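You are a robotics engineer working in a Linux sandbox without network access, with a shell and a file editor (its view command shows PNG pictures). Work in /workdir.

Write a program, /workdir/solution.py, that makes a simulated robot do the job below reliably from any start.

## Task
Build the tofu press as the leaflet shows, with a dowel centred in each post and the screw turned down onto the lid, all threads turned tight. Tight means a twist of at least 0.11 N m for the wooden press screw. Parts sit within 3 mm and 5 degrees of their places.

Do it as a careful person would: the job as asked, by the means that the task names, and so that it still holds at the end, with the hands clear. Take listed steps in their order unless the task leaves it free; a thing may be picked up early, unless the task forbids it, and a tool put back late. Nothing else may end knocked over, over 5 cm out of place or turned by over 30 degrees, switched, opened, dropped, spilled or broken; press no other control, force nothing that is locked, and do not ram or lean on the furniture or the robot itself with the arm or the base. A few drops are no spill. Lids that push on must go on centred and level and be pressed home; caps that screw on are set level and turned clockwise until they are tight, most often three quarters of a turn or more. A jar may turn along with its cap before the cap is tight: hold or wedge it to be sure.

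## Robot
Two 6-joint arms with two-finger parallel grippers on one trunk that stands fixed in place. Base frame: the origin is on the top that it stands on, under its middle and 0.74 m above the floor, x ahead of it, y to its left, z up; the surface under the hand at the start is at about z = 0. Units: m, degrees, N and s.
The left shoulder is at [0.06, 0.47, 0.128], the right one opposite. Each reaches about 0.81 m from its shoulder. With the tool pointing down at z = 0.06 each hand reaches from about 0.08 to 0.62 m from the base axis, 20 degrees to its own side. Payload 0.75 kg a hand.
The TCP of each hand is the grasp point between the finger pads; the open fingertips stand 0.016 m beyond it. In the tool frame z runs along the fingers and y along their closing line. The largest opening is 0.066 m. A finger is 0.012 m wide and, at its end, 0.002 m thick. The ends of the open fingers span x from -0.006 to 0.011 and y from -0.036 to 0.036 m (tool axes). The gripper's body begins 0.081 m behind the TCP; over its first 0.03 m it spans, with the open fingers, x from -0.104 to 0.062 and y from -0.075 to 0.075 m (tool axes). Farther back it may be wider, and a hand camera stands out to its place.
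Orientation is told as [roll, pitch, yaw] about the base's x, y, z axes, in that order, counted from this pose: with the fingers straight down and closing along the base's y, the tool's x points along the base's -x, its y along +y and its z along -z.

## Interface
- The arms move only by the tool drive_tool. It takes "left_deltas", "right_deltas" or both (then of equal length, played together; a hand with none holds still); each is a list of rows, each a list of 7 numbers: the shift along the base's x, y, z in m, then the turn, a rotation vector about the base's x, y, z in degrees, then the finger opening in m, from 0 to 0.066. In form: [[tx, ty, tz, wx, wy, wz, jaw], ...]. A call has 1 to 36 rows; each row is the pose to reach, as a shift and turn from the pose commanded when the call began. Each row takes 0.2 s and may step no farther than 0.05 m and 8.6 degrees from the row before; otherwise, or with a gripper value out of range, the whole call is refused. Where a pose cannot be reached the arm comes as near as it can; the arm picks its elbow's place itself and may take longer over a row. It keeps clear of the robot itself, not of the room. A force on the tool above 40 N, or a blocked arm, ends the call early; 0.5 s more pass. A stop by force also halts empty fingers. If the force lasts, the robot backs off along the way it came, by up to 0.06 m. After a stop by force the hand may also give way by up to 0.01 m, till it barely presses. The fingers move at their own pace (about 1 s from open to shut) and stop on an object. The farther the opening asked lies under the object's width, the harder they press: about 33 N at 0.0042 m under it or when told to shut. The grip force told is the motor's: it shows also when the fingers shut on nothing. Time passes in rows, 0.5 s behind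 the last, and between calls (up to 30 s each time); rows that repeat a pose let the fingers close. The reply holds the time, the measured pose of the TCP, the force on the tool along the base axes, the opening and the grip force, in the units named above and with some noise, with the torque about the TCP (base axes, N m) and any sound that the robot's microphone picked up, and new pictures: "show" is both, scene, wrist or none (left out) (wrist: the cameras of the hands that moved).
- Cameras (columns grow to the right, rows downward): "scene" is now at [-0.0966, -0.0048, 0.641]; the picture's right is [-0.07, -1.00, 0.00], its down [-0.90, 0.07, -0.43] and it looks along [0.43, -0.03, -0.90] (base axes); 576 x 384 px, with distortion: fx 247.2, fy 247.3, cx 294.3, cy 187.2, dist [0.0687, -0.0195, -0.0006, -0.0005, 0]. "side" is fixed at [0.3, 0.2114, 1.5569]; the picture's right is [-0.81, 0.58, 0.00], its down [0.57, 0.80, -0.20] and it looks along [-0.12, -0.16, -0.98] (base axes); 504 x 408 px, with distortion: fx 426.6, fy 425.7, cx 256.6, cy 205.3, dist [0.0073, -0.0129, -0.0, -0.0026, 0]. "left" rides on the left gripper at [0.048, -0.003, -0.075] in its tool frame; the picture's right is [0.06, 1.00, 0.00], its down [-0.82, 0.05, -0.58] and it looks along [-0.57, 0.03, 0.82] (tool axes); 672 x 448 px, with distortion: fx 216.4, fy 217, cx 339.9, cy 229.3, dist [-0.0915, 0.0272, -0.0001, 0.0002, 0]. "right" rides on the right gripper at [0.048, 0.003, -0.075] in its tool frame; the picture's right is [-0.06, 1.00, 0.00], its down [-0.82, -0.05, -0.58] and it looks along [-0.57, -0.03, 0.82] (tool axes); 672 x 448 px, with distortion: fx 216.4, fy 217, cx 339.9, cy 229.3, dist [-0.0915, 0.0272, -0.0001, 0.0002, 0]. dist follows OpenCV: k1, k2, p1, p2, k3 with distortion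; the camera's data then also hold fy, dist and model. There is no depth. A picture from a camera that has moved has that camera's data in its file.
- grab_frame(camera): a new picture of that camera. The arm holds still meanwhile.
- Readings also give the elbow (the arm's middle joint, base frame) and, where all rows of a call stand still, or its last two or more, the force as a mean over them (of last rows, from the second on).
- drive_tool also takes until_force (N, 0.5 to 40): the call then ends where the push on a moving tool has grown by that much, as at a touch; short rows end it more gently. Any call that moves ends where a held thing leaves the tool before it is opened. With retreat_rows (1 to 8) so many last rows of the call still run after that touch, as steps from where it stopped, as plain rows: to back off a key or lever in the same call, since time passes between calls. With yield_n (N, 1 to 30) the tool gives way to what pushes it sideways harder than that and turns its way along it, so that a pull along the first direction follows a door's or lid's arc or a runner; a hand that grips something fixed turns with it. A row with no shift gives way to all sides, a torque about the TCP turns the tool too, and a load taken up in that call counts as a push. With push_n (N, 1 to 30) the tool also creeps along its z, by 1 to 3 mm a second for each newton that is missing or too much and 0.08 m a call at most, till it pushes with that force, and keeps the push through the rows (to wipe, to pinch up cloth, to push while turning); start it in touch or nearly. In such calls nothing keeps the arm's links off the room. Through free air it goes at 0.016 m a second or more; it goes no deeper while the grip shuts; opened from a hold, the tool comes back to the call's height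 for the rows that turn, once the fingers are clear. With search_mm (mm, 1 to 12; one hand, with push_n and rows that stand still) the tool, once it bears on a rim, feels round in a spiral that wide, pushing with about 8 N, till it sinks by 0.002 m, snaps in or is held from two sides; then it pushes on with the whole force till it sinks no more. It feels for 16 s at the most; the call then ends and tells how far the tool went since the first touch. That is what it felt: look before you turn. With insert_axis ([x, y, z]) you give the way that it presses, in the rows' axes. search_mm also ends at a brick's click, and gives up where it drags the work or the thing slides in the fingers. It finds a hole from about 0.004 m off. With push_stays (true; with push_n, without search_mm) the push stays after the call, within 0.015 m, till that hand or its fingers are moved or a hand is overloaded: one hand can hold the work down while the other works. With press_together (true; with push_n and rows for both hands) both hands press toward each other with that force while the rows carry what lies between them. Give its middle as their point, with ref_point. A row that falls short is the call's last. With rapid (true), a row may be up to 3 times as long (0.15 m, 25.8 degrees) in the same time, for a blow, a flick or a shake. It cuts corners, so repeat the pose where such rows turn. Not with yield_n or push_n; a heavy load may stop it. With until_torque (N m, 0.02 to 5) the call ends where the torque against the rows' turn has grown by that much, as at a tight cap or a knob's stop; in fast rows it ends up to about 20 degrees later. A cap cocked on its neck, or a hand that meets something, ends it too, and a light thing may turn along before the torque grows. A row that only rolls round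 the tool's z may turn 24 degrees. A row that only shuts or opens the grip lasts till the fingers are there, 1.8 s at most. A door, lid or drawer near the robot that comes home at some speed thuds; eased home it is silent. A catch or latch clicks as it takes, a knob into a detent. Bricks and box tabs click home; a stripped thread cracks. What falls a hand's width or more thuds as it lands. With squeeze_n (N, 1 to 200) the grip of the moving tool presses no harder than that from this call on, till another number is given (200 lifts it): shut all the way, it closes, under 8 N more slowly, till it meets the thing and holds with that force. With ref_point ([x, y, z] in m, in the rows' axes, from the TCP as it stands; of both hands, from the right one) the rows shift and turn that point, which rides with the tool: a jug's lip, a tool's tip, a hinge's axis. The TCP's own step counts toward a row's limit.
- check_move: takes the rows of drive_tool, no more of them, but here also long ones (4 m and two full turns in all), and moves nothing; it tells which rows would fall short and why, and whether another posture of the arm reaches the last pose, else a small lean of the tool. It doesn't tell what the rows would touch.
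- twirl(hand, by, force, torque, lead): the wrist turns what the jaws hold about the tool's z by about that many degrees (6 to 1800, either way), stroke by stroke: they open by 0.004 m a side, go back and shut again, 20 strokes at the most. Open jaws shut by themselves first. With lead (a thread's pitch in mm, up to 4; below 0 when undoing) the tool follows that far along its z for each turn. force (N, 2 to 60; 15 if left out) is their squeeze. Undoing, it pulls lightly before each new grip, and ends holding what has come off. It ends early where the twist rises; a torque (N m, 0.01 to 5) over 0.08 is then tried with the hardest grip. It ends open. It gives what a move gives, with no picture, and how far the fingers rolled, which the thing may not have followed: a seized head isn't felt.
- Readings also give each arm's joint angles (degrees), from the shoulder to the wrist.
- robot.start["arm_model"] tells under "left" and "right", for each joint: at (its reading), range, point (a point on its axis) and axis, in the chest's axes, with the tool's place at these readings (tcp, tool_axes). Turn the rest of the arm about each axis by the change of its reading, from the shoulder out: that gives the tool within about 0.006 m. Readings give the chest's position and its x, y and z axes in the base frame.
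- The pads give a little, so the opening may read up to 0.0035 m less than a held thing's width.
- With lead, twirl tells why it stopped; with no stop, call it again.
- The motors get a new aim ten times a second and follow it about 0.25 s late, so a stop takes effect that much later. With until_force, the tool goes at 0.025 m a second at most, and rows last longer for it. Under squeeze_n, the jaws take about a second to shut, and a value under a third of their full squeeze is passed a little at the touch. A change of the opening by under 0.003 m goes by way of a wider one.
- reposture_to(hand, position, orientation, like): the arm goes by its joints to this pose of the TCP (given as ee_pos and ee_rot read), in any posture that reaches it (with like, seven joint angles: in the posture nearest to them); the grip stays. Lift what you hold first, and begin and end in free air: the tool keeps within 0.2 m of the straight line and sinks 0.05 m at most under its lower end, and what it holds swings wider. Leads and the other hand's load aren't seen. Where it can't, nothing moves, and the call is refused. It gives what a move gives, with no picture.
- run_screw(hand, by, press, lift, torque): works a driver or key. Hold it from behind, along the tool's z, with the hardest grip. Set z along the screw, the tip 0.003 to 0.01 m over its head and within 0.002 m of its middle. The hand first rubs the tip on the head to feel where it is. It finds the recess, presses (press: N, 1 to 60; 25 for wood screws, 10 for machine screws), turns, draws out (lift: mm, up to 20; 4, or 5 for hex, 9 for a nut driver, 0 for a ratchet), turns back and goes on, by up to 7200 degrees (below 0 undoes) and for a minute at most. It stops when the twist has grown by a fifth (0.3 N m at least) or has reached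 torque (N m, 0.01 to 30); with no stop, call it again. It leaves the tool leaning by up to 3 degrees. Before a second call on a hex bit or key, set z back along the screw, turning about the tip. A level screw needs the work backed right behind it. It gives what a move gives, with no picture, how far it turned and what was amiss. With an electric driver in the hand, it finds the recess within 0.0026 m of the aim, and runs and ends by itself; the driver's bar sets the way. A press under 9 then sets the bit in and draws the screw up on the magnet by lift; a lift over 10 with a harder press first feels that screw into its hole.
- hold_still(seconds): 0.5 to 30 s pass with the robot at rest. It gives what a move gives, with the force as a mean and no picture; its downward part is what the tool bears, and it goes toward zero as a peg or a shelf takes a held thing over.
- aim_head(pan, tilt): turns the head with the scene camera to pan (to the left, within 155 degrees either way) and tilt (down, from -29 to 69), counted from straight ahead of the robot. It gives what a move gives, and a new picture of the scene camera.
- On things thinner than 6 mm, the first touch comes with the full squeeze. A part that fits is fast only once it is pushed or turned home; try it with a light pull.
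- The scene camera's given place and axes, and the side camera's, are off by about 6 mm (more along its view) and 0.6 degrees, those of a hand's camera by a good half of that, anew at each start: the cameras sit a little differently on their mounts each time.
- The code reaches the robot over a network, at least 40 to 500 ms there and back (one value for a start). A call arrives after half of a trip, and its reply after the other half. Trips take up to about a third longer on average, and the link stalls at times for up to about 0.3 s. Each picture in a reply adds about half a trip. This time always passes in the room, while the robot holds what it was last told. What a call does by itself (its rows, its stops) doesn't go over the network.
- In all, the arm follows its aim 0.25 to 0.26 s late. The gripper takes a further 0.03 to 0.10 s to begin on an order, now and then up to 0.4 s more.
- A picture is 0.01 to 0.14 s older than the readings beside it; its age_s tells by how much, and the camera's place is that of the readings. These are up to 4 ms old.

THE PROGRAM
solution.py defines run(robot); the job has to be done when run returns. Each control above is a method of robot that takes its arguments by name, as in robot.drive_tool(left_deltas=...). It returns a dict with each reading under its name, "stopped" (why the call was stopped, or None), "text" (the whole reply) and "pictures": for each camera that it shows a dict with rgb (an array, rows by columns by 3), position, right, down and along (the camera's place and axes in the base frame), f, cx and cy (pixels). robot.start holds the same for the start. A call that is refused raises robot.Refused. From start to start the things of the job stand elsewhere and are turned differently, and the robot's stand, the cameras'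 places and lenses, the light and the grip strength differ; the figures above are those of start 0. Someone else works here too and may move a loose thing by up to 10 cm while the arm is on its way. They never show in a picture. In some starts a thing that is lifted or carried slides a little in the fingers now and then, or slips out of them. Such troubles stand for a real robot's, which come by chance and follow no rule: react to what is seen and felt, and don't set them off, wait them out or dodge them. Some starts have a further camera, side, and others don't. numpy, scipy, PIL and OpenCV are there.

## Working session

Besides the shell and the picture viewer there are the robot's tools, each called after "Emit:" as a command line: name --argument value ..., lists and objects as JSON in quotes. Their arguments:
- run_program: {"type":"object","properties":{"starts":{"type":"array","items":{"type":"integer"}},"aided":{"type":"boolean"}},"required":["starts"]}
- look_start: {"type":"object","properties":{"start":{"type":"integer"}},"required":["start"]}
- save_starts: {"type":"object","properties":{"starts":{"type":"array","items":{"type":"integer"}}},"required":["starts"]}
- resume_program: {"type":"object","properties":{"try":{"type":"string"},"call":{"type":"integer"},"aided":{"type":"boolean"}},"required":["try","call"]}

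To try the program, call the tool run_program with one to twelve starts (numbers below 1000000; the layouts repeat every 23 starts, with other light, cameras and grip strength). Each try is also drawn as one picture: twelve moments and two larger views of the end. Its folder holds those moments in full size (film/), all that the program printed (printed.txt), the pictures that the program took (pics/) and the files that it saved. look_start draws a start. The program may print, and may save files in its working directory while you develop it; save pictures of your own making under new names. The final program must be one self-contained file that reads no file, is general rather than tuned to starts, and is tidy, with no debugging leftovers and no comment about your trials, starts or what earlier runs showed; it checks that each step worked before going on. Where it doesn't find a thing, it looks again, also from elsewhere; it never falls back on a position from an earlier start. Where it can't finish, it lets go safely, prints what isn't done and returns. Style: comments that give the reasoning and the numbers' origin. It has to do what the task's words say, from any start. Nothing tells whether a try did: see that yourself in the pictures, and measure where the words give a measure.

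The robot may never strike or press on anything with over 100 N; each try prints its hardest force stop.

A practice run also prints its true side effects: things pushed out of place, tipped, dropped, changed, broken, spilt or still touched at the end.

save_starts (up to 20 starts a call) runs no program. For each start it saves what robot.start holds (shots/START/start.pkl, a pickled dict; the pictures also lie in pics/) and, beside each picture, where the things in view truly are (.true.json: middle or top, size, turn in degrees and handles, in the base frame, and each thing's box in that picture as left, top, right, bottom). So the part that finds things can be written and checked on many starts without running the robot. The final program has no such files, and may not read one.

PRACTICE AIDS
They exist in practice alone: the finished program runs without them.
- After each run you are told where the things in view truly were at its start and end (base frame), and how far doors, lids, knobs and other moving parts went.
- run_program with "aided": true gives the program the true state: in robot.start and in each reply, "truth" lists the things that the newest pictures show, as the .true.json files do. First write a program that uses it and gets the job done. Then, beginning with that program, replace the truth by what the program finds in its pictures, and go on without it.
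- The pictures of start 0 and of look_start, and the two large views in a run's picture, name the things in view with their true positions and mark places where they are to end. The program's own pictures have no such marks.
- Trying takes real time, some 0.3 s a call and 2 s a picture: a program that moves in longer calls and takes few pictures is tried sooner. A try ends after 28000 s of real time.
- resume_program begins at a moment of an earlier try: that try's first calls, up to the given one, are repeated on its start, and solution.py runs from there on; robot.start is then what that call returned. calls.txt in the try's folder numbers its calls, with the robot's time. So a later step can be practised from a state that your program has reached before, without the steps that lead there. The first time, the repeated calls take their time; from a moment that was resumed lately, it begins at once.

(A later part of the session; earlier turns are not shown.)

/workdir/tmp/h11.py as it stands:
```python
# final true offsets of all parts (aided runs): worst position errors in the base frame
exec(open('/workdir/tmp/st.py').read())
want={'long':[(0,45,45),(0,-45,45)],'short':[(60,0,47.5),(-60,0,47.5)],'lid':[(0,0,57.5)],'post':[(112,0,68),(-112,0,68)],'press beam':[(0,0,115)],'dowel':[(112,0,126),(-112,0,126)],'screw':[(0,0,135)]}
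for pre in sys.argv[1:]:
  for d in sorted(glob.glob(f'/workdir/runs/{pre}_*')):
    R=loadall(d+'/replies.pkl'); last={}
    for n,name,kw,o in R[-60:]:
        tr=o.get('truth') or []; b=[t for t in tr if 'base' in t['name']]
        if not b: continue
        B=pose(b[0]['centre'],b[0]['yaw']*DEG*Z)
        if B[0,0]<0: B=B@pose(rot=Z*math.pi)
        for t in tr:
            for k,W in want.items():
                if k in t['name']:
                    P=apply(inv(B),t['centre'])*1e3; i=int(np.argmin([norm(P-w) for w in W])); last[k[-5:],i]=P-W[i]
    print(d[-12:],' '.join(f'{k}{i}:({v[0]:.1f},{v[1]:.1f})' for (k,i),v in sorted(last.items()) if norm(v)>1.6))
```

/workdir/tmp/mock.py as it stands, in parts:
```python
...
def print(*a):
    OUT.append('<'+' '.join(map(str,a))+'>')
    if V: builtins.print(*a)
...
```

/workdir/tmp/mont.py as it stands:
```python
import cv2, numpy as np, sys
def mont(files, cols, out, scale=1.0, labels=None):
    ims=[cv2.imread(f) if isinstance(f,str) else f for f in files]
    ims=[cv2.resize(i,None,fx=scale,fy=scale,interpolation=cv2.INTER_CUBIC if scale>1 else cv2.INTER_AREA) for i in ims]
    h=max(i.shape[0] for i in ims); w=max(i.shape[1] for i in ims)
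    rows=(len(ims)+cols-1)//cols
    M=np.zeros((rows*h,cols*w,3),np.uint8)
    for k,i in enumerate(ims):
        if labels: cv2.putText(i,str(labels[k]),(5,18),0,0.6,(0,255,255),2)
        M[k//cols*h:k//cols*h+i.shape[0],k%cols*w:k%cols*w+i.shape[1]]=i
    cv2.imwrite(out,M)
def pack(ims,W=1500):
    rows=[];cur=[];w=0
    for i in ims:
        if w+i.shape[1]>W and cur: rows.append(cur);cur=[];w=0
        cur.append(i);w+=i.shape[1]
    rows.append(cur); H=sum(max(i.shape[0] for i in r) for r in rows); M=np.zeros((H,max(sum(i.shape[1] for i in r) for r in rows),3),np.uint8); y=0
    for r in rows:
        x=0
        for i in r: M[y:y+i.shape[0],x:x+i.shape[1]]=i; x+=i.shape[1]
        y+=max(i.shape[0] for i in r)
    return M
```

```bash
cd /workdir; cp -r dev dev_bak_034; cd tmp; timeout 200 python3 h11.py 033 2>&1 | tail -30 | cut -c1-250; cat lg.sh; grep -n "lid\|LID" ../runs/033_start127/log.txt | sed -n 1,80p | cut -c1-220
```

```text
033_start123 lid0:(0.0,-2.0)
033_start124 
033_start125 dowel1:(0.9,-1.8)
033_start126 
033_start127 dowel1:(-2.0,1.0) lid0:(-0.0,2.0)
033_start128 dowel0:(-1.0,-1.9)
033_start129 
033_start130 dowel0:(-0.0,-2.0)
#!/bin/bash
# lg.sh run [from call] : log without fit lines
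sed 's/np.float64//g' /workdir/runs/$1/log.txt | awk -v n=${2:-0} '($1+0>=n)||($1!~/^[0-9]+$/)' | grep -v -E "${3:-  fit }" | cut -c1-${4:-150}
3:46 86s found lid (np.float64(0.86), array([433.26,  61.27,  38.27]), array([ 0.  , -0.01,  1.  ]))
14:46 86s ASIDE lid left [433.26  61.27  38.27] [ 0.   -0.01  1.  ] [291.83 306.38  47.5 ] [0. 0. 1.]
15:48 120s spot lid 0.84 [-3.3 -1.5 0.7 | 0.0 -0.5 -0.5]
16:50 122s spot lid 0.82 [0.0 0.0 -0.1 | -0.2 0.4 0.0]
17:51 124s at grasp lid [2.0 0.8 3.4 | -0.1 -0.1 -0.0]
18:54 127s grip lid 0.8 [-1.6 -0.0 -3.3 | 0.2 0.5 0.1] 0.0395
19:57 137s grip lid 0.83 [0.2 0.0 0.0 | -0.0 -0.4 -0.0] 0.0395
20:62 143s spot lid 0.88 [1.8 -0.9 -0.9 | 0.2 0.2 0.3]
216:246 431s PLAN lid left 5.0 cost 0.0 [ 0.   0.  57.5]
217:248 436s spot lid 0.79 [1.5 -1.0 1.5 | 0.7 -0.5 0.2]
218:250 437s spot lid 0.8 [-0.2 -0.4 -0.1 | 0.0 0.0 -0.1]
219:251 439s at grasp lid [-0.2 0.1 -0.7 | 0.1 0.1 -0.2]
220:254 443s grip lid 0.78 [0.5 0.2 0.5 | 0.3 1.4 0.1] 0.0392
226:259 457s   fit base 0.92/202+238 long  0.90/6+152 long  0.81/84+80 short 0.79/23+85 short 0.83/23+65 lid 0.88/195+193
231:263 460s   fit base 0.93/174+237 long  0.89/2+152 long  0.85/84+25 short 0.86/43+68 short 0.71/44+25 lid 0.88/194+238
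238:268 464s   fit base 0.93/171+237 long  0.90/0+152 long  0.81/53+29 short 0.84/43+74 short 0.81/43+31 lid 0.89/165+240
244:272 471s   fit base 0.93/174+239 long  0.91/0+152 long  0.82/53+26 short 0.84/42+76 short 0.79/43+31 lid 0.89/165+236
250:276 478s   fit base 0.93/174+239 long  0.88/0+152 long  0.82/53+28 short 0.82/43+76 short 0.77/43+31 lid 0.89/169+236
255:279 480s   fit base 0.93/181+239 long  0.88/2+152 long  0.74/77+22 short 0.81/43+81 short 0.80/39+40 lid 0.89/195+227
262:284 484s   fit base 0.94/159+239 long  0.85/1+122 long  0.80/84+29 short 0.83/45+74 short 0.80/46+31 lid 0.88/194+209
268:288 491s   fit base 0.93/176+244 long  0.89/0+152 long  0.28/53+31 short 0.80/42+72 short 0.78/41+26 lid 0.88/166+203
274:292 497s   fit base 0.94/186+244 long  0.89/0+152 long  0.81/53+29 short 0.80/37+67 short 0.80/42+27 lid 0.86/166+240
282:299 503s   fit base 0.93/195+244 long  0.90/0+152 long  0.82/84+31 short 0.83/42+69 short 0.83/42+27 lid 0.89/195+215
287:302 506s   fit base 0.93/149+243 long  0.83/0+152 long  0.87/84+57 short 0.87/57+84 short 0.88/59+69 lid 0.82/102+130
292:305 509s   fit base 0.93/105+243 long  0.89/0+152 long  0.83/84+59 short 0.86/61+89 short 0.79/64+79 lid 0.82/139+111
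297:308 512s   fit base 0.93/72+244 long  0.90/19+152 long  0.85/82+44 short 0.83/65+88 short 0.85/66+73 lid 0.81/150+60
306:314 516s   fit base 0.93/69+244 long  0.88/26+152 long  0.85/84+42 short 0.78/76+89 short 0.83/66+74 lid 0.74/105+48
311:319 521s SEAT lid 0.61 [-0.8 0.7 -1.1 | 0.3 0.6 1.7] err [-0.8  1.7 -1.6]
313:321 530s REFIT lid 0 4.0 [ 0.   3.5 30. ]
316:323 535s SEAT lid 0.45 [-1.2 6.4 -1.1 | 1.7 1.6 1.6] err [-1.2  7.4 -1.6]
319:325 536s SEAT lid 0.13 [-1.2 6.4 -1.1 | 1.7 1.6 1.6] err [-1.2  7.4 -1.6]
320:325 536s PRINT trouble: the lid isn't where it was let go
327:371 624s again lid 0.67 [-0.1 2.7 -2.3 | 3.4 -0.6 -1.6]
335:371 624s REFIT lid 1 3.909543902726071 [ 0.  -3.5 30. ]
338:373 634s SEAT lid 0.22 [-1.2 6.4 -1.1 | 1.7 1.6 1.6] err [-1.2  7.4 -1.6]
339:373 634s PRINT trouble: the lid isn't where it was let go
346:419 721s again lid 0.7 [-0.8 3.5 -2.5 | 4.2 0.6 0.2]
354:419 721s REFIT lid 0 3.85 [ 0.   -0.5  30.39]
357:421 732s SEAT lid 0.25 [-1.2 6.4 -1.1 | 1.7 1.6 1.6] err [-1.2  7.4 -1.6]
358:421 732s PRINT trouble: the lid isn't where it was let go
365:467 820s again lid 0.69 [-0.8 2.6 -2.3 | 3.0 0.6 -1.8]
373:467 820s REFIT lid 1 3.85 [ 0.    0.5  30.39]
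376:469 830s SEAT lid 0.21 [-1.2 6.4 -1.1 | 1.7 1.6 1.6] err [-1.2  7.4 -1.6]
377:469 830s PRINT trouble: the lid isn't where it was let go
384:515 917s again lid 0.67 [-0.2 3.1 -2.2 | 3.2 0.4 -0.3]
402:531 955s   fit base 0.75/182+289 long  0.68/9+49 long  0.87/141+170 short 0.83/101+93 short 0.78/65+109 lid 0.54/65+51 post 0.75/56+212
407:535 958s   fit base 0.76/160+292 long  0.66/9+49 long  0.87/140+172 short 0.85/91+101 short 0.75/63+110 lid 0.57/61+49 post 0.75/59+222
416:542 963s   fit base 0.77/158+280 long  0.69/6+46 long  0.84/143+173 short 0.83/87+97 short 0.75/66+108 lid 0.56/54+47 post 0.75/59+188
422:546 970s   fit base 0.76/162+285 long  0.71/13+45 long  0.86/143+171 short 0.84/101+95 short 0.74/66+108 lid 0.58/66+45 post 0.73/59+183
428:550 976s   fit base 0.80/135+268 long  0.71/13+47 long  0.80/144+172 short 0.78/87+101 short 0.78/68+106 lid 0.55/64+44 post 0.74/62+155
433:553 979s   fit base 0.80/108+259 long  0.74/6+48 long  0.81/140+172 short 0.79/86+104 short 0.77/71+106 lid 0.55/51+44 post 0.76/60+142
438:556 982s   fit base 0.75/124+233 long  0.63/1+48 long  0.84/149+174 short 0.79/77+93 short 0.78/83+106 lid 0.55/51+44 post 0.74/56+122
442:561 987s   fit base 0.76/190+227 long  0.79/69+48 long  0.86/147+174 short 0.80/98+85 short 0.80/115+105 lid 0.58/71+44
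455:576 1021s   fit base 0.75/111+303 long  0.77/51+56 long  0.81/159+172 short 0.85/24+86 short 0.84/107+89 lid 0.58/51+37 post 0.61/0+54 post 0.76/148+188
460:580 1025s   fit base 0.75/88+305 long  0.78/68+53 long  0.82/128+176 short 0.83/23+93 short 0.77/98+89 lid 0.62/53+33 post 0.64/0+54 post 0.73/148+212
467:585 1029s   fit base 0.76/67+295 long  0.77/66+49 long  0.80/134+173 short 0.86/24+93 short 0.75/98+87 lid 0.60/56+31 post 0.62/0+51 post 0.72/143+179
473:589 1036s   fit base 0.75/63+280 long  0.79/59+46 long  0.79/140+172 short 0.88/24+92 short 0.81/100+88 lid 0.61/55+27 post 0.62/0+51 post 0.72/139+182
478:592 1039s   fit base 0.72/36+259 long  0.81/76+45 long  0.80/140+171 short 0.85/27+91 short 0.76/91+94 lid 0.52/69+26 post 0.66/5+50 post 0.72/128+150
483:595 1042s   fit base 0.73/13+240 long  0.80/82+44 long  0.79/142+173 short 0.88/43+92 short 0.77/86+93 lid 0.48/80+25 post 0.62/10+50 post 0.73/115+130
487:600 1047s   fit base 0.69/31+238 long  0.84/191+45 long  0.83/147+184 short 0.91/89+84 short 0.74/115+94 lid 0.58/106+24 post 0.76/122+51
492:604 1062s   fit base 0.86/154 long  0.81/102 long  0.88/90 short 0.78/107 short 0.69/99 lid 0.39/81 post 0.67/107
495:606 1064s   fit base 0.59/95 long  0.74/63 long  0.70/93 short 0.79/78 short 0.63/97 lid 0.39/89 post 0.52/42
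502:612 1076s   fit base 0.80/59+137 long  0.81/25+188 long  0.86/85+89 short 0.86/61+76 short 0.81/97+66 lid 0.46/77+87 post 0.85/8+121 post 0.79/76+97
507:615 1078s   fit base 0.91/61+133 long  0.82/29+186 long  0.85/85+89 short 0.84/65+77 short 0.77/98+66 lid 0.49/87+90 post 0.83/9+121 post 0.77/76+97
515:620 1081s   fit base 0.92/66+136 long  0.85/34+182 long  0.86/85+87 short 0.85/68+77 short 0.79/97+69 lid 0.49/90+90 post 0.82/11+117 post 0.77/76+97
519:625 1087s   fit base 0.92/139+137 long  0.82/105+168 long  0.88/93+86 short 0.84/113+78 short 0.80/103+69 lid 0.50/86+90 post 0.82/101+116
532:641 1125s   fit base 0.55/0+87 long  0.40/0+12 long  0.83/0+77 short 0.73/0+91 short 0.57/0+88 lid 0.51/0+68 post 0.79/0+116 post 0.74/0+98 beam 0.78/171+154
537:645 1129s   fit base 0.76/75+69 long  0.00/0+0 long  0.74/0+77 short 0.76/9+64 short 0.40/8+72 lid 0.60/0+49 post 0.74/0+48 post 0.57/0+29 beam 0.81/170+197
544:650 1133s   fit base 0.74/38+68 long  0.00/0+0 long  0.75/0+76 short 0.77/9+61 short 0.36/9+66 lid 0.61/0+47 post 0.69/0+36 post 0.63/0+23 beam 0.80/170+207
550:654 1140s   fit base 0.79/76+69 long  0.00/0+0 long  0.80/0+82 short 0.76/9+63 short 0.39/8+68 lid 0.63/0+49 post 0.70/0+45 post 0.64/0+26 beam 0.81/168+201
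555:657 1142s   fit base 0.81/76+75 long  0.00/0+0 long  0.78/0+88 short 0.74/8+56 short 0.69/11+56 lid 0.52/0+45 post 0.72/0+34 post 0.55/0+15 beam 0.83/169+221
560:660 1146s   fit base 0.83/72+73 long  0.60/27+0 long  0.81/26+82 short 0.74/1+42 short 0.77/14+41 lid 0.48/0+29 post 0.74/26+59 post 0.00/0+0 beam 0.78/142+210
565:663 1148s   fit base 0.80/67+107 long  0.30/26+11 long  0.81/28+74 short 0.73/0+51 short 0.73/16+27 lid 0.32/0+23 post 0.74/31+78 post 0.00/0+0 beam 0.79/142+208
569:668 1154s   fit base 0.81/82+81 long  0.79/127+34 long  0.81/105+75 short 0.78/17+51 short 0.84/44+58 lid 0.45/0+25 post 0.74/40+79 post 0.69/0+35
582:682 1187s   fit base 0.86/166+94 long  0.69/158+49 long  0.55/0+52 short 0.75/79+30 short 0.79/29+55 lid 0.37/61+8 post 0.76/29+5 post 0.65/35+61 beam 0.72/41+248 dowel 0.78/40+36
587:685 1190s   fit base 0.86/207+93 long  0.69/156+43 long  0.57/0+52 short 0.84/79+29 short 0.82/41+56 lid 0.29/61+8 post 0.76/28+6 post 0.69/42+58 beam 0.80/20+241 dowel 0.74/40+35
594:690 1194s   fit base 0.88/103+92 long  0.68/158+43 long  0.66/0+53 short 0.82/81+26 short 0.83/53+56 lid 0.35/67+7 post 0.77/29+6 post 0.69/27+56 beam 0.80/55+229 dowel 0.68/30+21
599:693 1197s   fit base 0.89/102+91 long  0.68/161+43 long  0.65/0+53 short 0.86/73+27 short 0.82/64+59 lid 0.33/65+7 post 0.76/27+6 post 0.70/28+56 beam 0.79/90+225 dowel 0.73/26+18
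604:696 1200s   fit base 0.87/103+88 long  0.76/159+85 long  0.74/0+52 short 0.82/58+21 short 0.82/54+53 lid 0.25/49+7 post 0.76/27+6 post 0.57/31+34 beam 0.63/117+193 dowel 0.64/23+22
608:701 1209s   fit base 0.90/108+90 long  0.71/149+47 long  0.68/3+53 short 0.80/53+21 short 0.75/41+53 lid 0.32/57+7 post 0.84/93+8 post 0.78/50+44 beam 0.83/264+209
```

```bash
cd /workdir; cat dev/p8_work.py
```

```text
# ---------------------------------------------------------------- looking, taking and letting go

# The left hand's survey: the camera's place, the spot of the table that it looks at, and the heading of the picture's
# top in degrees. The right hand's is its mirror image. Together they show every spot of the table from several sides.
SURVEY = [((0.30, 0.16, 0.38), (0.30, 0.02), -90), ((0.42, 0.20, 0.36), (0.30, 0.06), -150),
          ((0.30, 0.36, 0.36), (0.30, 0.08), -90), ((0.17, 0.18, 0.36), (0.30, 0.05), 0),
          ((0.20, 0.25, 0.38), (0.15, 0.22), 0), ((0.20, 0.36, 0.38), (0.20, 0.27), -90),
          ((0.27, 0.38, 0.40), (0.32, 0.33), 0), ((0.38, 0.30, 0.38), (0.52, 0.32), 0),
          ((0.44, 0.44, 0.34), (0.44, 0.36), -90), ((0.30, 0.50, 0.38), (0.32, 0.46), -90)]
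# Right fits reach a quality of 0.7 to 0.9, wrong ones stay under 0.56.
DOUBTFUL, FOUND, SURE = 0.45, 0.56, 0.72


def gaze(arm, eye, spot, heading):
    """The tool's pose that shows a spot in the upper half of the picture, clear of the fingers."""
    sight, level = unit(np.subtract(spot, eye)), turn(heading * Z) @ X
    across = -unit(level - sight * (level @ sight))
    rot = np.c_[across, np.cross(sight, across), sight] @ turn(8 * DEG * Y)
    return pose(eye - rot @ arm.mount[:3, 3], rot)


def hand_body(arm, T):
    """A gripper as something that hides things from the other hand's camera."""
    own = hand_balls(arm.width) * 1e3
    return Body(T, block_shape(*([(c - 0.9 * ball[3], c + 0.9 * ball[3]) for c in ball[:3]] for ball in own)))


def about(point, deviations):
    """The covariance of a pose whose deviations are given for a point that lies this far from its origin."""
    lever = np.eye(6)
    lever[:3, 3:] = skew(point)
    return lever @ np.diag(deviations ** 2) @ lever.T


class Worker(Planner):
    """Keeps the planner's picture of the table true, and moves parts."""

    def __init__(self, robot):
        super().__init__(robot)
        self.robot, self.surveys, self.tried = robot, 0, None

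    def other(self, arm):
        return self.arms[arm is self.arms[0]]

    def go(self, arm, T):
        arm.swing(self.route(arm, arm.joints_for(T)))

    def park(self, *arms):
        for arm in arms or self.arms:
            arm.jaw = arm.jaw if arm.held else OPEN
            home = pose([0.33, 0.44 * arm.side, 0.32], DOWN)
            if norm(gap(arm.tool, home)[:3]) > 0.02:
                self.go(arm, home)

    def survey(self):
        """Pictures of the whole table, and from them the place of everything."""
        views = []
        self.park()
        for arm in self.arms:
            for eye, spot, heading in SURVEY:
                # A later survey looks from a little elsewhere, where there is room for that.
                jitters = self.chance.uniform(-0.02, 0.02, (5 * (self.surveys > 0), 3))
                mirror = np.array([1, arm.side, 1])
                tools = [gaze(arm, eye * mirror + jitter, (*spot, 0.03) * mirror, heading * arm.side * DEG)
                         for jitter in [*jitters, 0]]
                q = arm.joints_for(np.array(tools))
                good = (self.clearance(arm, q, OPEN) > 0.03) & (leeway(q) > 0)
                try:
                    self.go(arm, tools[np.r_[good[:-1], True].argmax()])
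                    views.append(arm.look())
                except Trouble as trouble:
                    print("a picture is left out:", trouble)
            self.park(arm)
        self.surveys += 1
        if self.base.T is None:
            self.calibrate(views)
        else:
            self.find_press(views)
        self.find_all(views)

    def calibrate(self, views):
        """Sets up the arms' and the cameras' models from the first pictures; the base is the pattern for that."""
        for arm in self.arms:
            own = [view for view in views if view.arm is arm]
            if not own:
                raise Trouble(f"the {arm.name} hand has no pictures")
            find_mount(arm, own[1::3] or own)
            arm.white = table_colour(own)
        for view in views:
            view.place()
        base = Body(None, self.base.shape)
        good = calibrate(self.arms, views, base)
        log("survey", [sum(view.arm is arm for view in good) for arm in self.arms], base.T is not None and base.T[:3, 3] * 1e3)  #DBG
        if any(sum(view.arm is arm for view in good) < 2 for arm in self.arms):
            raise Trouble("the base isn't seen well enough")
        self.base.T = base.T

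    def find_press(self, views):
        """Finds the base again with all that sits in it: where it was, or else where the most wood is."""
        base, parts, believed, found = self.base, self.fitted(), self.base.T, []
        grid = table_grid((0, 0.6), (-0.4, 0.4), 0.04, 0.004)
        tally = votes(views, grid.reshape(-1, 3))
        # The table beside a tall press looks like wood from some sides, so it takes three quarters of the votes.
        wood = np.clip((4 * tally[:, :BLUE].sum(1) - 3 * tally.sum(1)) / (tally.sum(1) + 0.3), -1, 1)
        guess = best_rectangle(wood.reshape(grid.shape[:2]), grid, (0.13, 0.085), np.arange(0, 180, 6) * DEG)[1]
        guess = guess @ pose(rot=math.pi * Z * (guess[:3, 0] @ believed[:3, 0] < 0))

        def fit_from(T, views, reaches):
            self.put_base(T)
            for view in views:
                view.place()
            ties = [Link(view) for view in views] + [Tie(part, base, part.seat, spread(1, 0.7)) for part in parts]
            return Fit(views, [base] + parts, ties + [resting(base, 0.02)], reaches=reaches)

        for start in [believed, guess] + [None] * 12:
            start = nudged(T, self.chance.normal(size=6) * spread(7, 3)) if start is None else start
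            found.append((fit_from(start, best_views(views, start[:3, 3], 8), (12, 6, 3, 2)).quality(base), base.T))
            quality, T = max(found, key=lambda pair: pair[0])
            if quality > SURE + 0.08:
                break
        log("survey again", len(found), round(quality, 2), T[:3, 3] * 1e3, round(yaw_of(T) / DEG, 1))  #DBG
        if quality < FOUND:
            self.put_base(believed)
            raise Trouble("the base isn't found")
        fit_from(T, views, (6, 3, 2))
        self.put_base(base.T)

    def find_all(self, views):
        boards = [T @ pose(rot=math.pi * Z * (T[1, 0] > 0)) for T in find_boards(views)]
        self.boards = [Body(T, rack_board_shape() if T[1, 3] > 0 else cradle_board_shape()) for T in boards]
        self.leaflet = find_leaflet(views) or self.leaflet
        self.fixtures[1:] = self.boards + [self.leaflet] * bool(self.leaflet)
        known, hidden = [self.base] + [self.leaflet] * bool(self.leaflet), {}
        for part in sorted(self.parts, key=lambda part: part.seat is None):
            if part.T is not None:
                others = [body for body in [self.base] + self.parts if body.T is not None and body is not part]
                near = best_views(views, part.T[:3, 3], 6)
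                sighting = Sighting(near, part.shape, part.T, others, spread(3, 2), (4, 2), exposed=0)
                log("again", part.name, round(sighting.quality, 2), mm(gap(sighting.T, part.T)))  #DBG
                if part.seat is None:
                    part.T = sighting.T if sighting.quality > FOUND + 0.05 else None
                elif sighting.quality < 0.35:
                    hidden[part], part.T, part.seat = part.seat, None, None
                if part.T is not None:
                    known.append(part)
        missing = [part for part in self.parts if part.T is None]
        if missing:
            hull = Hull(views, (0, -0.64, 0.002), (0.72, 0.64, 0.2), known + self.fixtures[:1], self.leaflet)
            # Big parts first: what is left of the wood then shows the small ones.
            for part in sorted(missing, key=lambda part: -part.shape.size.max() - (part.name == "lid") / 15):
                sighting = best_sighting(views, part.shape, hull, known)
                log("found", part.name, sighting and (round(sighting.quality, 2), sighting.T[:3, 3] * 1e3, sighting.T[2, :3]))  #DBG
                if sighting and sighting.quality > FOUND:
                    part.T = sighting.T
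                    known.append(part)
                    hull.clear(part)
                elif part in hidden:
                    # A fitted part that is nowhere else is still in the press, behind the others.
                    part.T, part.seat = self.base.T @ hidden[part], hidden[part]
        for part in self.loose():
            part.level()

    def search(self, views, shown, ties, others, starts, settled=()):
        """Fits the first tie's part or camera from its believed pose, and from others round about if that doesn't do.

        What else is tied starts out moved along with it, but for what is settled. Returns the best fit's quality.
        """
        tie, moving, ties = ties[0], [tie.body for tie in ties], [*ties, *settled]
        bodies = [tie.body for tie in ties]
        believed, best = [body.T for body in bodies], (-1, None)
        frame = np.kron(np.eye(2), np.eye(3) if tie.parent is None else tie.parent.T[:3, :3])
        twists = self.chance.multivariate_normal(np.zeros(6), np.linalg.inv(tie.weight), starts) @ frame.T
        for k, twist in enumerate(twists):
            move = nudged(believed[0], twist * np.clip((k - 1) / 4, 0, 1.5)) @ inv(believed[0])
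            for body, T in zip(bodies, believed):
                body.T = move @ T if body in moving else T
            fit = Fit(views, shown, ties, others, (12, 6, 3, 2) if k else (5, 3, 2))
            # What moves together agrees in any place, and so says nothing about the place.
            fit.edges = [edges for edges in fit.edges if (edges.view in moving) != (edges.body in moving)]
            # A fit far from the belief has to be clearly better than a near one.
            miss = tie.miss()[0]
            merit = fit.quality() - 0.03 * math.sqrt(miss @ tie.weight @ miss)
            best = max(best, (merit, [body.T for body in bodies]), key=lambda pair: pair[0])
            if best[0] > SURE - 0.012 * k:
                break
        for body, T in zip(bodies, best[1] if best[0] > DOUBTFUL else believed):
            body.T = T
        self.starts, self.best = k, best[0]  #DBG
        return best[0]

    def spot(self, arm, part):
        """Finds a loose part in a new picture, relative to the hand that is about to take it."""
        before = part.T  #DBG
        view, tie = arm.look(), Tie(part, None, part.T, spread((5, 5, 2), (1.5, 1.5, 4)))
        others = self.solids(part, *self.fixtures)
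        quality = self.search([view], [part], [tie], others, 24) * colour_share([view], part, others, 0.7)
        log("spot", part.name, round(quality, 2), mm(gap(part.T, before))); show("spot", [view], [part])  #DBG
        if quality < DOUBTFUL:
            part.T = None
            raise Trouble(f"the {part.name} isn't where it was")
        part.level()

    def grip_tie(self, arm, view, slip=(0, 0, 0)):
        """The pads set a held part's place along the closing line; across it the part may slide and swivel.

        `slip` is a further deviation, as a vector in the room.
        """
        part, nominal, to_camera = arm.held, inv(arm.grasp.T), inv(arm.mount)
        slide = gap(part.grip @ pose(apply(arm.grasp.T, TIPS)), nominal @ pose(apply(arm.grasp.T, TIPS)))
        believed = pose(TIPS + slide[:3] * (1, 0, 1), slide[4] * Y) @ pose(-TIPS) @ nominal
        axes, slip = np.kron(np.eye(2), to_camera[:3, :3]), slip @ arm.tool[:3, :3] * (1, 0, 1)
        doubt = about(TIPS - believed[:3, 3], spread((3, 0.5, 3), (1, 3, 0.8)))
        doubt[:3, :3] += np.outer(slip, slip)
        return Tie(part, view, to_camera @ believed, axes @ doubt @ axes.T)

    def find_held(self, arm, views, others):
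        """Finds the held part in pictures of which the first is its own hand's.

        Where it fits poorly it may have slipped, and is looked for farther off along its length and downward.
        """
        part, own = arm.held, views[0]
        quality = self.search(views, [part], [self.grip_tie(arm, own)], others, 16)
        if quality > FOUND + 0.04:
            return
        near, found = part.T, []
        for way in (Z, near[:3, part.shape.size.argmax()]):
            found.append((self.search(views, [part], [self.grip_tie(arm, own, 0.009 * way)], others, 20), part.T))
            part.T = near
        merit, T = max(found, key=lambda pair: pair[0])
        if merit > max(quality + 0.1, FOUND + 0.04):
            part.T, part.grip = T, arm.mount @ inv(own.T) @ T
            log("  SLID", round(quality, 2), round(merit, 2), mm(gap(part.T, near)))  #DBG

    def check_hold(self, arm):
        part = arm.held
        # The pads give, and splay towards the hand, so that the opening may read well under the part's width.
        if not max(arm.grasp.width - 0.009, 0.004) < arm.width < arm.grasp.width + 0.003:
            log("width", arm.width)  #DBG
            part.T, arm.held = part.T if part is self.base else None, None
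            raise Trouble(f"the {part.name} isn't in the hand")
        part.T = arm.tool @ part.grip

    def see_grip(self, arm):
        """Finds how the part lies in the hand."""
        view, part = arm.look(), arm.held
        self.check_hold(arm)
        self.find_held(arm, [view], [])
        log("grip", part.name, round(self.best, 2), mm(gap(inv(arm.tool) @ part.T, part.grip)), arm.width); show("grip", [view], [part])  #DBG
        part.grip = inv(arm.tool) @ part.T

    def measure(self, arm, *watchers, unsure=(), swivel=0):
        """Fits the press, and the part in the hand if any, to new pictures; the poses are relative to this arm's hand.

        A watcher is placed by the press, a held part by its own hand's camera, and that hand by all that shows
        it against the press. Then all is fitted together. Unsure parts only hide things. The press may have
        turned about the fingers by `swivel` degrees. Returns the pictures.
        """
        base, parts = self.base, [part for part in self.fitted() if part not in unsure]
        press, held, views = [base] + parts, [arm.held] * bool(arm.held), [arm.look()]
        self.put_base(base.T)

        def camera_tie(view):
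            doubt = about(base.T[:3, 3] - view.T[:3, 3], spread((5, 5, 2.5), (0.8, 0.8, 1.5)))
            return Tie(view, None, view.T, doubt + about((arm.tool - view.T)[:3, 3], spread(0, (0, 0, swivel))))

        if held:
            self.check_hold(arm)
        for watcher in watchers:
            view = watcher.look()
            view.T, view.screens = nudged(view.T, watcher.bias), [hand_body(arm, arm.tool)]
            quality = self.search([view], press, [camera_tie(view)], [*held, *unsure], 30)
            log("  fit watcher", round(quality, 2), self.starts, mm(gap(view.T, watcher.tool @ watcher.mount)))  #DBG
            if quality > FOUND:
                views.append(view)
            else: show("lost", [view], press)  #DBG
        own = views[0]
        grips = [self.grip_tie(arm, own) for _ in held]
        if held:
            self.search([own], held, grips, press, 16)
            log("  fit held", round(self.best, 2), self.starts, mm(gap(inv(arm.tool) @ arm.held.T, arm.held.grip)))  #DBG
        placed = [Tie(view, None, view.T, spread(4, 1)) for view in views[1:]]
        quality = self.search(views, press + held, [camera_tie(own)] + grips, unsure, 30, placed)
        log("  fit own", round(quality, 2), self.starts, mm(gap(own.T, arm.tool @ arm.mount)))  #DBG
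        if quality < DOUBTFUL:
            show("lost", views, press + held)  #DBG
            raise Trouble("the press isn't where it was")
        if held:
            self.find_held(arm, views, [*press, *unsure])
            grips = [self.grip_tie(arm, own)]
        back = arm.tool @ arm.mount @ inv(own.T)
        for body in [*press, *held, *unsure, *views]:
            body.T = back @ body.T
        level = pose([*base.T[:2, 3], 0.02], yaw_of(base.T) * Z)
        ties = [Tie(base, None, level, spread((3, 3, 2), (0.6, 0.6, 1)))]
        ties += [Tie(view, None, view.T, spread(4, 1)) for view in views[1:]]
        ties += [Tie(part, base, part.seat, spread((1, 1, 0.7), 0.7)) for part in parts]
        # A part that is home has little play. Without this, poor views of it would add up their errors.
        ties += [Tie(part, base, part.place, spread(1.5, 1.5)) for part in parts
                 if part.name not in ("dowel", "screw") and norm(gap(part.seat, part.place)[:3]) < 0.008]
        fit = Fit(views, press + held, ties + grips, unsure, (4, 2))
        log("  fit", *[f"{b.name[:5]} {fit.quality(b):.2f}/" + "+".join(str(int(fit.support(b, v)[1])) for v in views) for b in press + held]); show("fit", views, press + held)  #DBG
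        if fit.quality() < FOUND:
            raise Trouble("the pictures of the press don't agree")
        for view in views[1:]:
            view.arm.bias = gap(level @ inv(base.T) @ view.T, view.arm.tool @ view.arm.mount)
        for part in parts:
            part.seat = inv(base.T) @ part.T
        for part in held:
            part.grip = inv(arm.tool) @ part.T
        return views

    def inspect(self, part, arm, *watchers):
        """Finds how a part that has just been let go sits in the press."""
        views = self.measure(arm, *watchers, unsure=[part])
        part.T, others = self.base.T @ part.seat, self.solids(part, *self.fixtures)
        quality = self.search(views, [part], [Tie(part, None, part.T, spread(2, 2))], others, 16)
        quality *= colour_share(views, part, others, 0.7)
        part.level()
        part.seat = inv(self.base.T) @ part.T
        log("SEAT", part.name, round(quality, 2), mm(gap(inv(part.place) @ part.seat, np.eye(4))), truth(self, part)); show("seat", views, [part] + others)  #DBG
        if quality < DOUBTFUL:
            raise Trouble(f"the {part.name} isn't where it was let go")

    def watch(self, arm, part, grip, poses):
        """Puts the other hand where its camera best shows a part against the press, at the last of the poses through
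        which this hand will take it. Returns the watchers: that hand or none."""
        press = [self.base] + [each for each in self.fitted() if each is not part]
        watcher, T, tools = self.other(arm), poses[-1], []
        for bearing, rise, reach, roll, drop in itertools.product(range(0, 360, 20), (15, 30, 50), (0.17, 0.23),
                                                                  (0, -60, 60, -120, 120), (0, 0.5)):
            eye = T[:3, 3] + reach * turn(bearing * DEG * Z) @ turn(-rise * DEG * Y) @ X
            tools.append(gaze(watcher, eye, T[:3, 3] * (1, 1, 1 - drop), (bearing + 180 + roll) * DEG))
        q, now = watcher.joints_for(np.array(tools)), arm.q
        q = q[leeway(q) > 4 * DEG]
        working = [each @ inv(grip) @ pose(-back * Z) for each in poses for back in (0, arm.grasp.back)]
        for arm.q in [now, *arm.joints_for(np.array(working))]:
            q = q[self.clearance(watcher, q, OPEN) > 0.025] if len(q) else q
        arm.q = now
        moving = [Body(each, part.shape) for each in poses]
        q = q[distance(*balls(watcher, q, OPEN), moving) > 0.025] if len(q) else q

        def knowledge(view, tool):
            """What a camera would tell of the press and of the part."""
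            view.T, bodies = tool @ view.arm.mount, press + moving[-1:]
            each = [Edges(view, body, bodies, 0).information(T[:3, 3]) for body in bodies]
            return sum(each[:-1]) + np.diag(1 / spread(30, 10) ** 2), each[-1] + np.diag(1 / spread(30, 10) ** 2)

        def joined(a, b):
            return np.linalg.inv(np.linalg.inv(a) + np.linalg.inv(b))

        own, view = joined(*knowledge(copy.copy(arm.view), T @ inv(grip))), copy.copy(watcher.view)
        view.screens = [hand_body(arm, T @ inv(grip))]
        q = self.chance.permutation(q)[:90]
        # The doubt that a view leaves is how far, squared and on average, the part's points could be off.
        levers = np.array([np.c_[np.eye(3), -skew(point)] for point in part.shape.skin @ T[:3, :3].T])
        moment = np.einsum("nik,nil->kl", levers, levers) / len(levers)
        doubts = [np.trace(np.linalg.solve(0.3 * own + joined(*knowledge(view, watcher.tool_at(each))), moment))
                  for each in q]
        for k in np.argsort(doubts)[:4]:
            try:
                watcher.jaw, watcher.bias = OPEN, np.zeros(6)
                watcher.swing(self.route(watcher, q[k]))
                log("watch", len(q), round(doubts[k] ** 0.5 * 1e3, 2), q[k] / DEG)  #DBG
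                return [watcher]
            except Trouble:
                pass
        return []

    def take_hold(self, part, arm, grasp, see):
        """Goes to a part, finds it again from near by with `see`, and shuts the fingers on it."""
        arm.jaw, self.tried = grasp.opening, grasp
        self.go(arm, part.T @ grasp.T @ pose(-grasp.back * Z))
        for _ in range(3):
            see()
            if norm((inv(part.T @ grasp.T) @ arm.tool)[:2, 3]) < 0.005:
                break
            arm.line(part.T @ grasp.T @ pose(-grasp.back * Z))
        arm.line(part.T @ grasp.T @ pose(-0.022 * Z))
        see()
        try:
            arm.line(part.T @ grasp.T, 0.006)
        except Trouble:
            # Near its own foot the arm may stop a little short, with the part between the pads all the same.
            if norm(gap(part.T @ grasp.T, arm.tool)[:3]) > 0.007:
                raise
        log("at grasp", part.name, mm(gap(inv(part.T @ grasp.T) @ arm.tool, np.eye(4))))  #DBG
        self.shut_on(part, arm, grasp)

    def shut_on(self, part, arm, grasp):
        arm.grasp = grasp
        arm.grip(0)
        arm.held, part.grip = part, inv(grasp.T)
        self.check_hold(arm)

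    def pick(self, part, arm, grasp):
        def room(lift):
            q = arm.joints_for(shifted(arm.tool, lift)[None])
            return min(self.clearance(arm, q, arm.width, load=True)[0], leeway(q)[0] / 10)

        part.has_sat, part.place, self.least_room = False, None, LEAST_ROOM
        self.take_hold(part, arm, grasp, lambda: self.spot(arm, part))
        arm.line(shifted(arm.tool, max(self.lifts(part, part.T), key=room)), 0.008)
        self.see_grip(arm)

    def carry(self, arm, T):
        self.go(arm, T @ inv(arm.held.grip))
        self.check_hold(arm)

    def steer(self, arm, T, pace=0.006, pressing=False):
        arm.line(T @ inv(arm.held.grip), pace, pressing)

    def let_go(self, arm, leave=True):
        part = arm.held
        arm.relax()
        arm.grip(arm.grasp.opening)
        part.T, arm.held = arm.tool @ part.grip, None
        if leave:
            arm.line(arm.tool @ pose(-arm.grasp.back * Z), 0.008)

    def set_down(self, arm, T):
        part = arm.held
        self.carry(arm, shifted(T, 0.03 * Z))
        self.see_grip(arm)
        self.steer(arm, shifted(T, -0.003 * Z))
        self.let_go(arm)
        part.T = T
        self.spot(arm, part)

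    def put_away(self, arm):
        """Sets the held part down on a free spot near by, upright if it can be."""
        part = arm.held
        for stance in (np.eye(3), part.stance()):
            spots = list(itertools.islice(self.free_spots(part, stance), 200))
            ratings = [self.rate_resting(arm, [arm.grasp], part, T)[0] - 2 * norm(gap(T, part.T)[:3]) for T in spots]
            if max(ratings, default=-np.inf) > -np.inf:
                return self.set_down(arm, spots[int(np.argmax(ratings))])
        raise Trouble(f"there is no room to set the {part.name} down")

    def lower(self, arm):
        """Lowers the held part straight onto whatever is under it, and lets go."""
        drops = np.arange(0, 0.4, 0.002)
        q = arm.joints_for(np.array([shifted(arm.tool, -drop * Z) for drop in drops]))
        free = (self.clearance(arm, q, arm.jaw, load=True) > 0) & (leeway(q) > 0)
        try:
            arm.line(shifted(arm.tool, -drops[free.argmin()] * Z), 0.006)
        finally:
            self.let_go(arm)

    def withdraw(self, arm):
        """Takes an empty hand out from between the things, the way its fingers point or else straight up."""
        if arm.jaw == 0:
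            arm.grip(arm.grasp.opening)
        # Nothing on the table is as high as 0.24 m.
        ways = (-arm.tool[:3, 2], Z) if arm.tool[2, 3] < 0.27 else ()
        for back, way in itertools.product((BACK_OFF, BACK_OFF / 2), ways):
            T = shifted(arm.tool, back * way)
            path = arm.path_to(T)
            now, then = self.clearance(arm, np.array([arm.q, path[-1]]), arm.jaw)
            if leeway(path).min() > -4 * DEG and then >= min(now, 0.02):
                return arm.line(T, 0.008)

    def drag(self, arm, grasp, poses):
        """Slides the base along poses, with the held side just eased off the table.

        Friction holds the soft arm back and twists the base in the pads, by up to 30 degrees. So it goes by stages of
        30 mm or 11 degrees, and the hand goes on by what is seen to be left.
        """
        base, press = self.base, [self.base] + self.fitted()

        def slide(goal):
            T = goal @ inv(base.T) @ arm.tool_at(arm.aim)
            if self.clearance(arm, arm.joints_for(T[None]), arm.width, press)[0] < 0.002:
                raise Trouble("there is no room for the hand")
            arm.line(T, 0.006, pressing=True)
            self.put_base(arm.tool @ base.grip)
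            self.measure(arm, swivel=5)
            self.put_base(base.T)
            base.grip, miss = inv(arm.tool) @ base.T, gap(goal, base.T)
            log("  dragging", mm(miss), round(yaw_of(inv(base.grip) @ inv(grasp.T)) / DEG), arm.width)  #DBG
            return max(norm(miss[:3]) / 0.005, abs(miss[5]) / (2 * DEG))

        self.take_hold(base, arm, grasp, lambda: self.measure(arm))
        self.put_base(base.T)
        arm.held, base.grip, arm.aim = None, inv(arm.tool) @ base.T, arm.joints_for(shifted(arm.tool, 0.0005 * Z))
        try:
            for goal, tolerance in [(T, 2.5) for T in poses[3:-2:3]] + [(poses[-1], 1)]:
                for _ in range(3):
                    if slide(goal) < tolerance:
                        break
        except Trouble as trouble:
            print("the base is let go early:", trouble)
        self.put_base(arm.tool @ base.grip)
        arm.relax()
        arm.grip(grasp.opening)
        arm.line(arm.tool @ pose(-BACK_OFF * Z), 0.008)
        self.measure(arm, swivel=5)
```

```bash
cd /workdir/tmp; ./lg.sh 033_start127 255 "  fit (w|h|o)" 170 | sed -n 1,70p; ls ../runs/033_start127/ov | sed -n 1,200p | awk -F_ '$1>=295 && $1<=380' | tr '\n' ' '
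```

```text
256 453s MARK carried
257 457s watch 45 0.23 [ 34.29  12.07 114.88  73.38  63.6   -7.4 ]
259 457s   fit base 0.92/202+238 long  0.90/6+152 long  0.81/84+80 short 0.79/23+85 short 0.83/23+65 lid 0.88/195+193
259 457s   off [-0.5 -1.0 -0.1 | 0.8 0.1 -0.0] 83.9 err [ 0.2 -0.8 -1.2] 0.0392
263 460s   fit base 0.93/174+237 long  0.89/2+152 long  0.85/84+25 short 0.86/43+68 short 0.71/44+25 lid 0.88/194+238
263 460s   off [-0.5 0.7 0.2 | -0.2 -0.0 0.5] 58.7 err [ 0.2 -0.  -1. ] 0.0392
264 462s    home [0.9 1.8 0.9 | 0.2 -0.3 -0.1]
265 462s    home [0.1 0.1 0.1 | 0.2 -0.1 0.0]
268 464s   fit base 0.93/171+237 long  0.90/0+152 long  0.81/53+29 short 0.84/43+74 short 0.81/43+31 lid 0.89/165+240
268 464s   off [-1.1 -1.5 -0.1 | 0.6 0.5 0.1] 56.0 err [-0.4 -0.7 -1. ] 0.0392
268 464s    sway 1
272 471s   fit base 0.93/174+239 long  0.91/0+152 long  0.82/53+26 short 0.84/42+76 short 0.79/43+31 lid 0.89/165+236
272 471s   off [0.4 -2.0 -0.1 | 0.7 0.2 0.3] 56.5 err [ 0.1 -0.4 -0.6] 0.0392
272 471s    sway 1.6
276 478s   fit base 0.93/174+239 long  0.88/0+152 long  0.82/53+28 short 0.82/43+76 short 0.77/43+31 lid 0.89/169+236
276 478s   off [0.2 -1.8 -0.2 | 0.6 0.4 -0.0] 56.4 err [-0.1 -0.3 -0.6] 0.0392
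279 480s   fit base 0.93/181+239 long  0.88/2+152 long  0.74/77+22 short 0.81/43+81 short 0.80/39+40 lid 0.89/195+227
279 480s   off [0.8 -0.8 0.1 | -0.3 -0.2 0.4] 61.1 err [-0.6 -0.2 -0.7] 0.0392
280 481s    home [0.2 -0.1 -2.1 | -0.1 -0.1 -0.1]
281 482s    home [-0.5 0.3 0.0 | 0.0 0.1 0.2]
284 484s   fit base 0.94/159+239 long  0.85/1+122 long  0.80/84+29 short 0.83/45+74 short 0.80/46+31 lid 0.88/194+209
284 484s   off [-1.1 0.8 -0.3 | 0.8 0.6 -0.0] 55.0 err [-0.5  0.3 -1.1] 0.0392
284 484s    sway 1
288 491s   fit base 0.93/176+244 long  0.89/0+152 long  0.28/53+31 short 0.80/42+72 short 0.78/41+26 lid 0.88/166+203
288 491s   off [-1.7 -1.8 -0.3 | -0.1 0.5 0.8] 54.3 err [-0.9 -0.1 -0.7] 0.0392
288 491s    sway 1.6
292 497s   fit base 0.94/186+244 long  0.89/0+152 long  0.81/53+29 short 0.80/37+67 short 0.80/42+27 lid 0.86/166+240
292 497s   off [0.3 -2.7 -0.1 | -0.6 0.3 0.2] 54.2 err [ 0.1 -0.5 -0.8] 0.0392
294 500s    home [-0.8 -0.2 1.5 | -0.3 -0.2 -0.3]
295 501s    home [-1.1 0.4 3.6 | -0.2 0.0 -0.3]
296 502s    home [0.3 -0.2 -1.0 | -0.1 -0.0 0.4]
299 503s   fit base 0.93/195+244 long  0.90/0+152 long  0.82/84+31 short 0.83/42+69 short 0.83/42+27 lid 0.89/195+215
299 503s   off [0.8 -0.1 -0.0 | 0.3 -0.0 0.0] 50.4 err [-0.2  0.3 -0.3] 0.0392
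302 506s   fit base 0.93/149+243 long  0.83/0+152 long  0.87/84+57 short 0.87/57+84 short 0.88/59+69 lid 0.82/102+130
302 506s   off [0.2 -0.5 0.1 | 0.4 -0.0 -0.2] 40.1 err [ 0.1 -0.7 -0.7] 0.0392
305 509s   fit base 0.93/105+243 long  0.89/0+152 long  0.83/84+59 short 0.86/61+89 short 0.79/64+79 lid 0.82/139+111
305 509s   off [-1.2 0.5 -0.1 | -0.1 -0.3 0.1] 20.2 err [-0.2  0.  -0.6] 0.0392
308 512s   fit base 0.93/72+244 long  0.90/19+152 long  0.85/82+44 short 0.83/65+88 short 0.85/66+73 lid 0.81/150+60
308 512s   off [-1.5 1.6 -0.4 | -0.5 0.1 -0.1] -0.3 err [-0.5  0.6 -1.2] 0.0392
309 514s    home [-1.6 1.6 0.9 | -0.1 0.1 0.0]
310 514s    home [0.2 0.9 -0.6 | 0.4 -0.2 -0.4]
311 515s    home [0.8 -1.3 0.7 | -0.5 -0.1 0.3]
312 516s    home [-0.0 -0.6 0.6 | -0.2 -0.3 0.0]
314 516s   fit base 0.93/69+244 long  0.88/26+152 long  0.85/84+42 short 0.78/76+89 short 0.83/66+74 lid 0.74/105+48
314 516s   off [-0.5 -0.1 -0.8 | -0.8 -0.1 0.7] 1.4 err [-0.5  0.9 -0.9] 0.0392
319 521s   fit base 0.94/187+239 long  0.91/81+152 long  0.87/84+72 short 0.77/104+91 short 0.82/103+85
319 521s SEAT lid 0.61 [-0.8 0.7 -1.1 | 0.3 0.6 1.7] err [-0.8  1.7 -1.6]
321 530s MARK move
321 530s REFIT lid 0 4.0 [ 0.   3.5 30. ]
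323 535s   fit base 0.90/176 long  0.71/100 long  0.68/84 short 0.72/104 short 0.65/100
323 535s SEAT lid 0.45 [-1.2 6.4 -1.1 | 1.7 1.6 1.6] err [-1.2  7.4 -1.6]
325 536s   fit base 0.79/187 long  0.76/96 long  0.71/84 short 0.74/104 short 0.72/106
325 536s SEAT lid 0.13 [-1.2 6.4 -1.1 | 1.7 1.6 1.6] err [-1.2  7.4 -1.6]
325 536s PRINT trouble: the lid isn't where it was let go
325 536s MARK trouble
371 624s survey again 1 0.85 [251.13  -2.48  20.12] 179.7
371 624s again long side 0.82 [0.1 1.0 0.1 | 1.4 -0.1 0.1]
371 624s again long side 0.85 [-0.0 -0.8 0.8 | -1.6 -0.2 0.1]
371 624s again short side 0.6 [-0.6 0.2 0.5 | -0.6 0.6 -0.2]
371 624s again short side 0.62 [-0.7 0.5 0.3 | -0.0 0.5 0.0]
371 624s again lid 0.67 [-0.1 2.7 -2.3 | 3.4 -0.6 -1.6]
371 624s again post 0.78 [0.1 -0.1 -0.1 | -0.1 -0.1 0.4]
371 624s again post 0.73 [-0.1 0.2 -0.1 | -0.1 -0.0 -0.3]
371 624s again beam 0.83 [0.1 0.3 0.7 | -0.1 0.2 -0.0]
371 624s again dowel 0.89 [0.1 0.7 -0.8 | 0.0 0.5 0.1]
371 624s again dowel 0.92 [0.2 0.6 -1.0 | -0.3 -0.2 -0.2]
371 624s again screw 0.8 [0.8 -0.3 -1.0 | 0.4 -0.5 -0.2]
371 624s MARK move
371 624s REFIT lid 1 3.909543902726071 [ 0.  -3.5 30. ]
373 634s   fit base 0.84/270 long  0.70/84 long  0.64/107 short 0.83/104 short 0.79/97
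0299_fit.jpg 0302_fit.jpg 0305_fit.jpg 0308_fit.jpg 0314_fit.jpg 0319_fit.jpg 0319_seat.jpg 0323_fit.jpg 0323_seat.jpg 0325_fit.jpg 0325_seat.jpg 0373_fit.jpg 0373_seat.jpg 
```

```bash
cd /workdir/tmp; cat ov.py; python3 - <<'E'
import cv2,numpy as np
r='../runs/033_start127/ov/'
ims=[cv2.imread(r+n) for n in ('0319_seat.jpg','0323_seat.jpg','0325_seat.jpg','0373_seat.jpg')]
print([i.shape for i in ims])
E
```

```text
import sys,glob; sys.path.insert(0,'/workdir/tmp')
from mont import *
fs=[glob.glob(f'/workdir/runs/{sys.argv[1]}/ov/{int(n):04d}_*')[0] for n in sys.argv[3:]]
sc=float(sys.argv[2]); ims=[cv2.resize(cv2.imread(f),None,fx=sc,fy=sc,interpolation=cv2.INTER_AREA) for f in fs]
cv2.imwrite('/workdir/tmp/a.png',pack(ims,int(2020*sc)))
[(672, 2016, 3), (672, 1008, 3), (672, 1008, 3), (672, 1008, 3)]
```

```bash
cd /workdir/tmp; python3 - <<'E'
import cv2,numpy as np
r='../runs/033_start127/ov/'
ims=[cv2.imread(r+n) for n in ('0319_seat.jpg','0323_seat.jpg','0325_seat.jpg')]
a=np.vstack([ims[0],np.hstack(ims[1:])])
cv2.imwrite('a.png',cv2.resize(a,None,fx=.8,fy=.8,interpolation=cv2.INTER_AREA))
E
```

```text
(no output)
```

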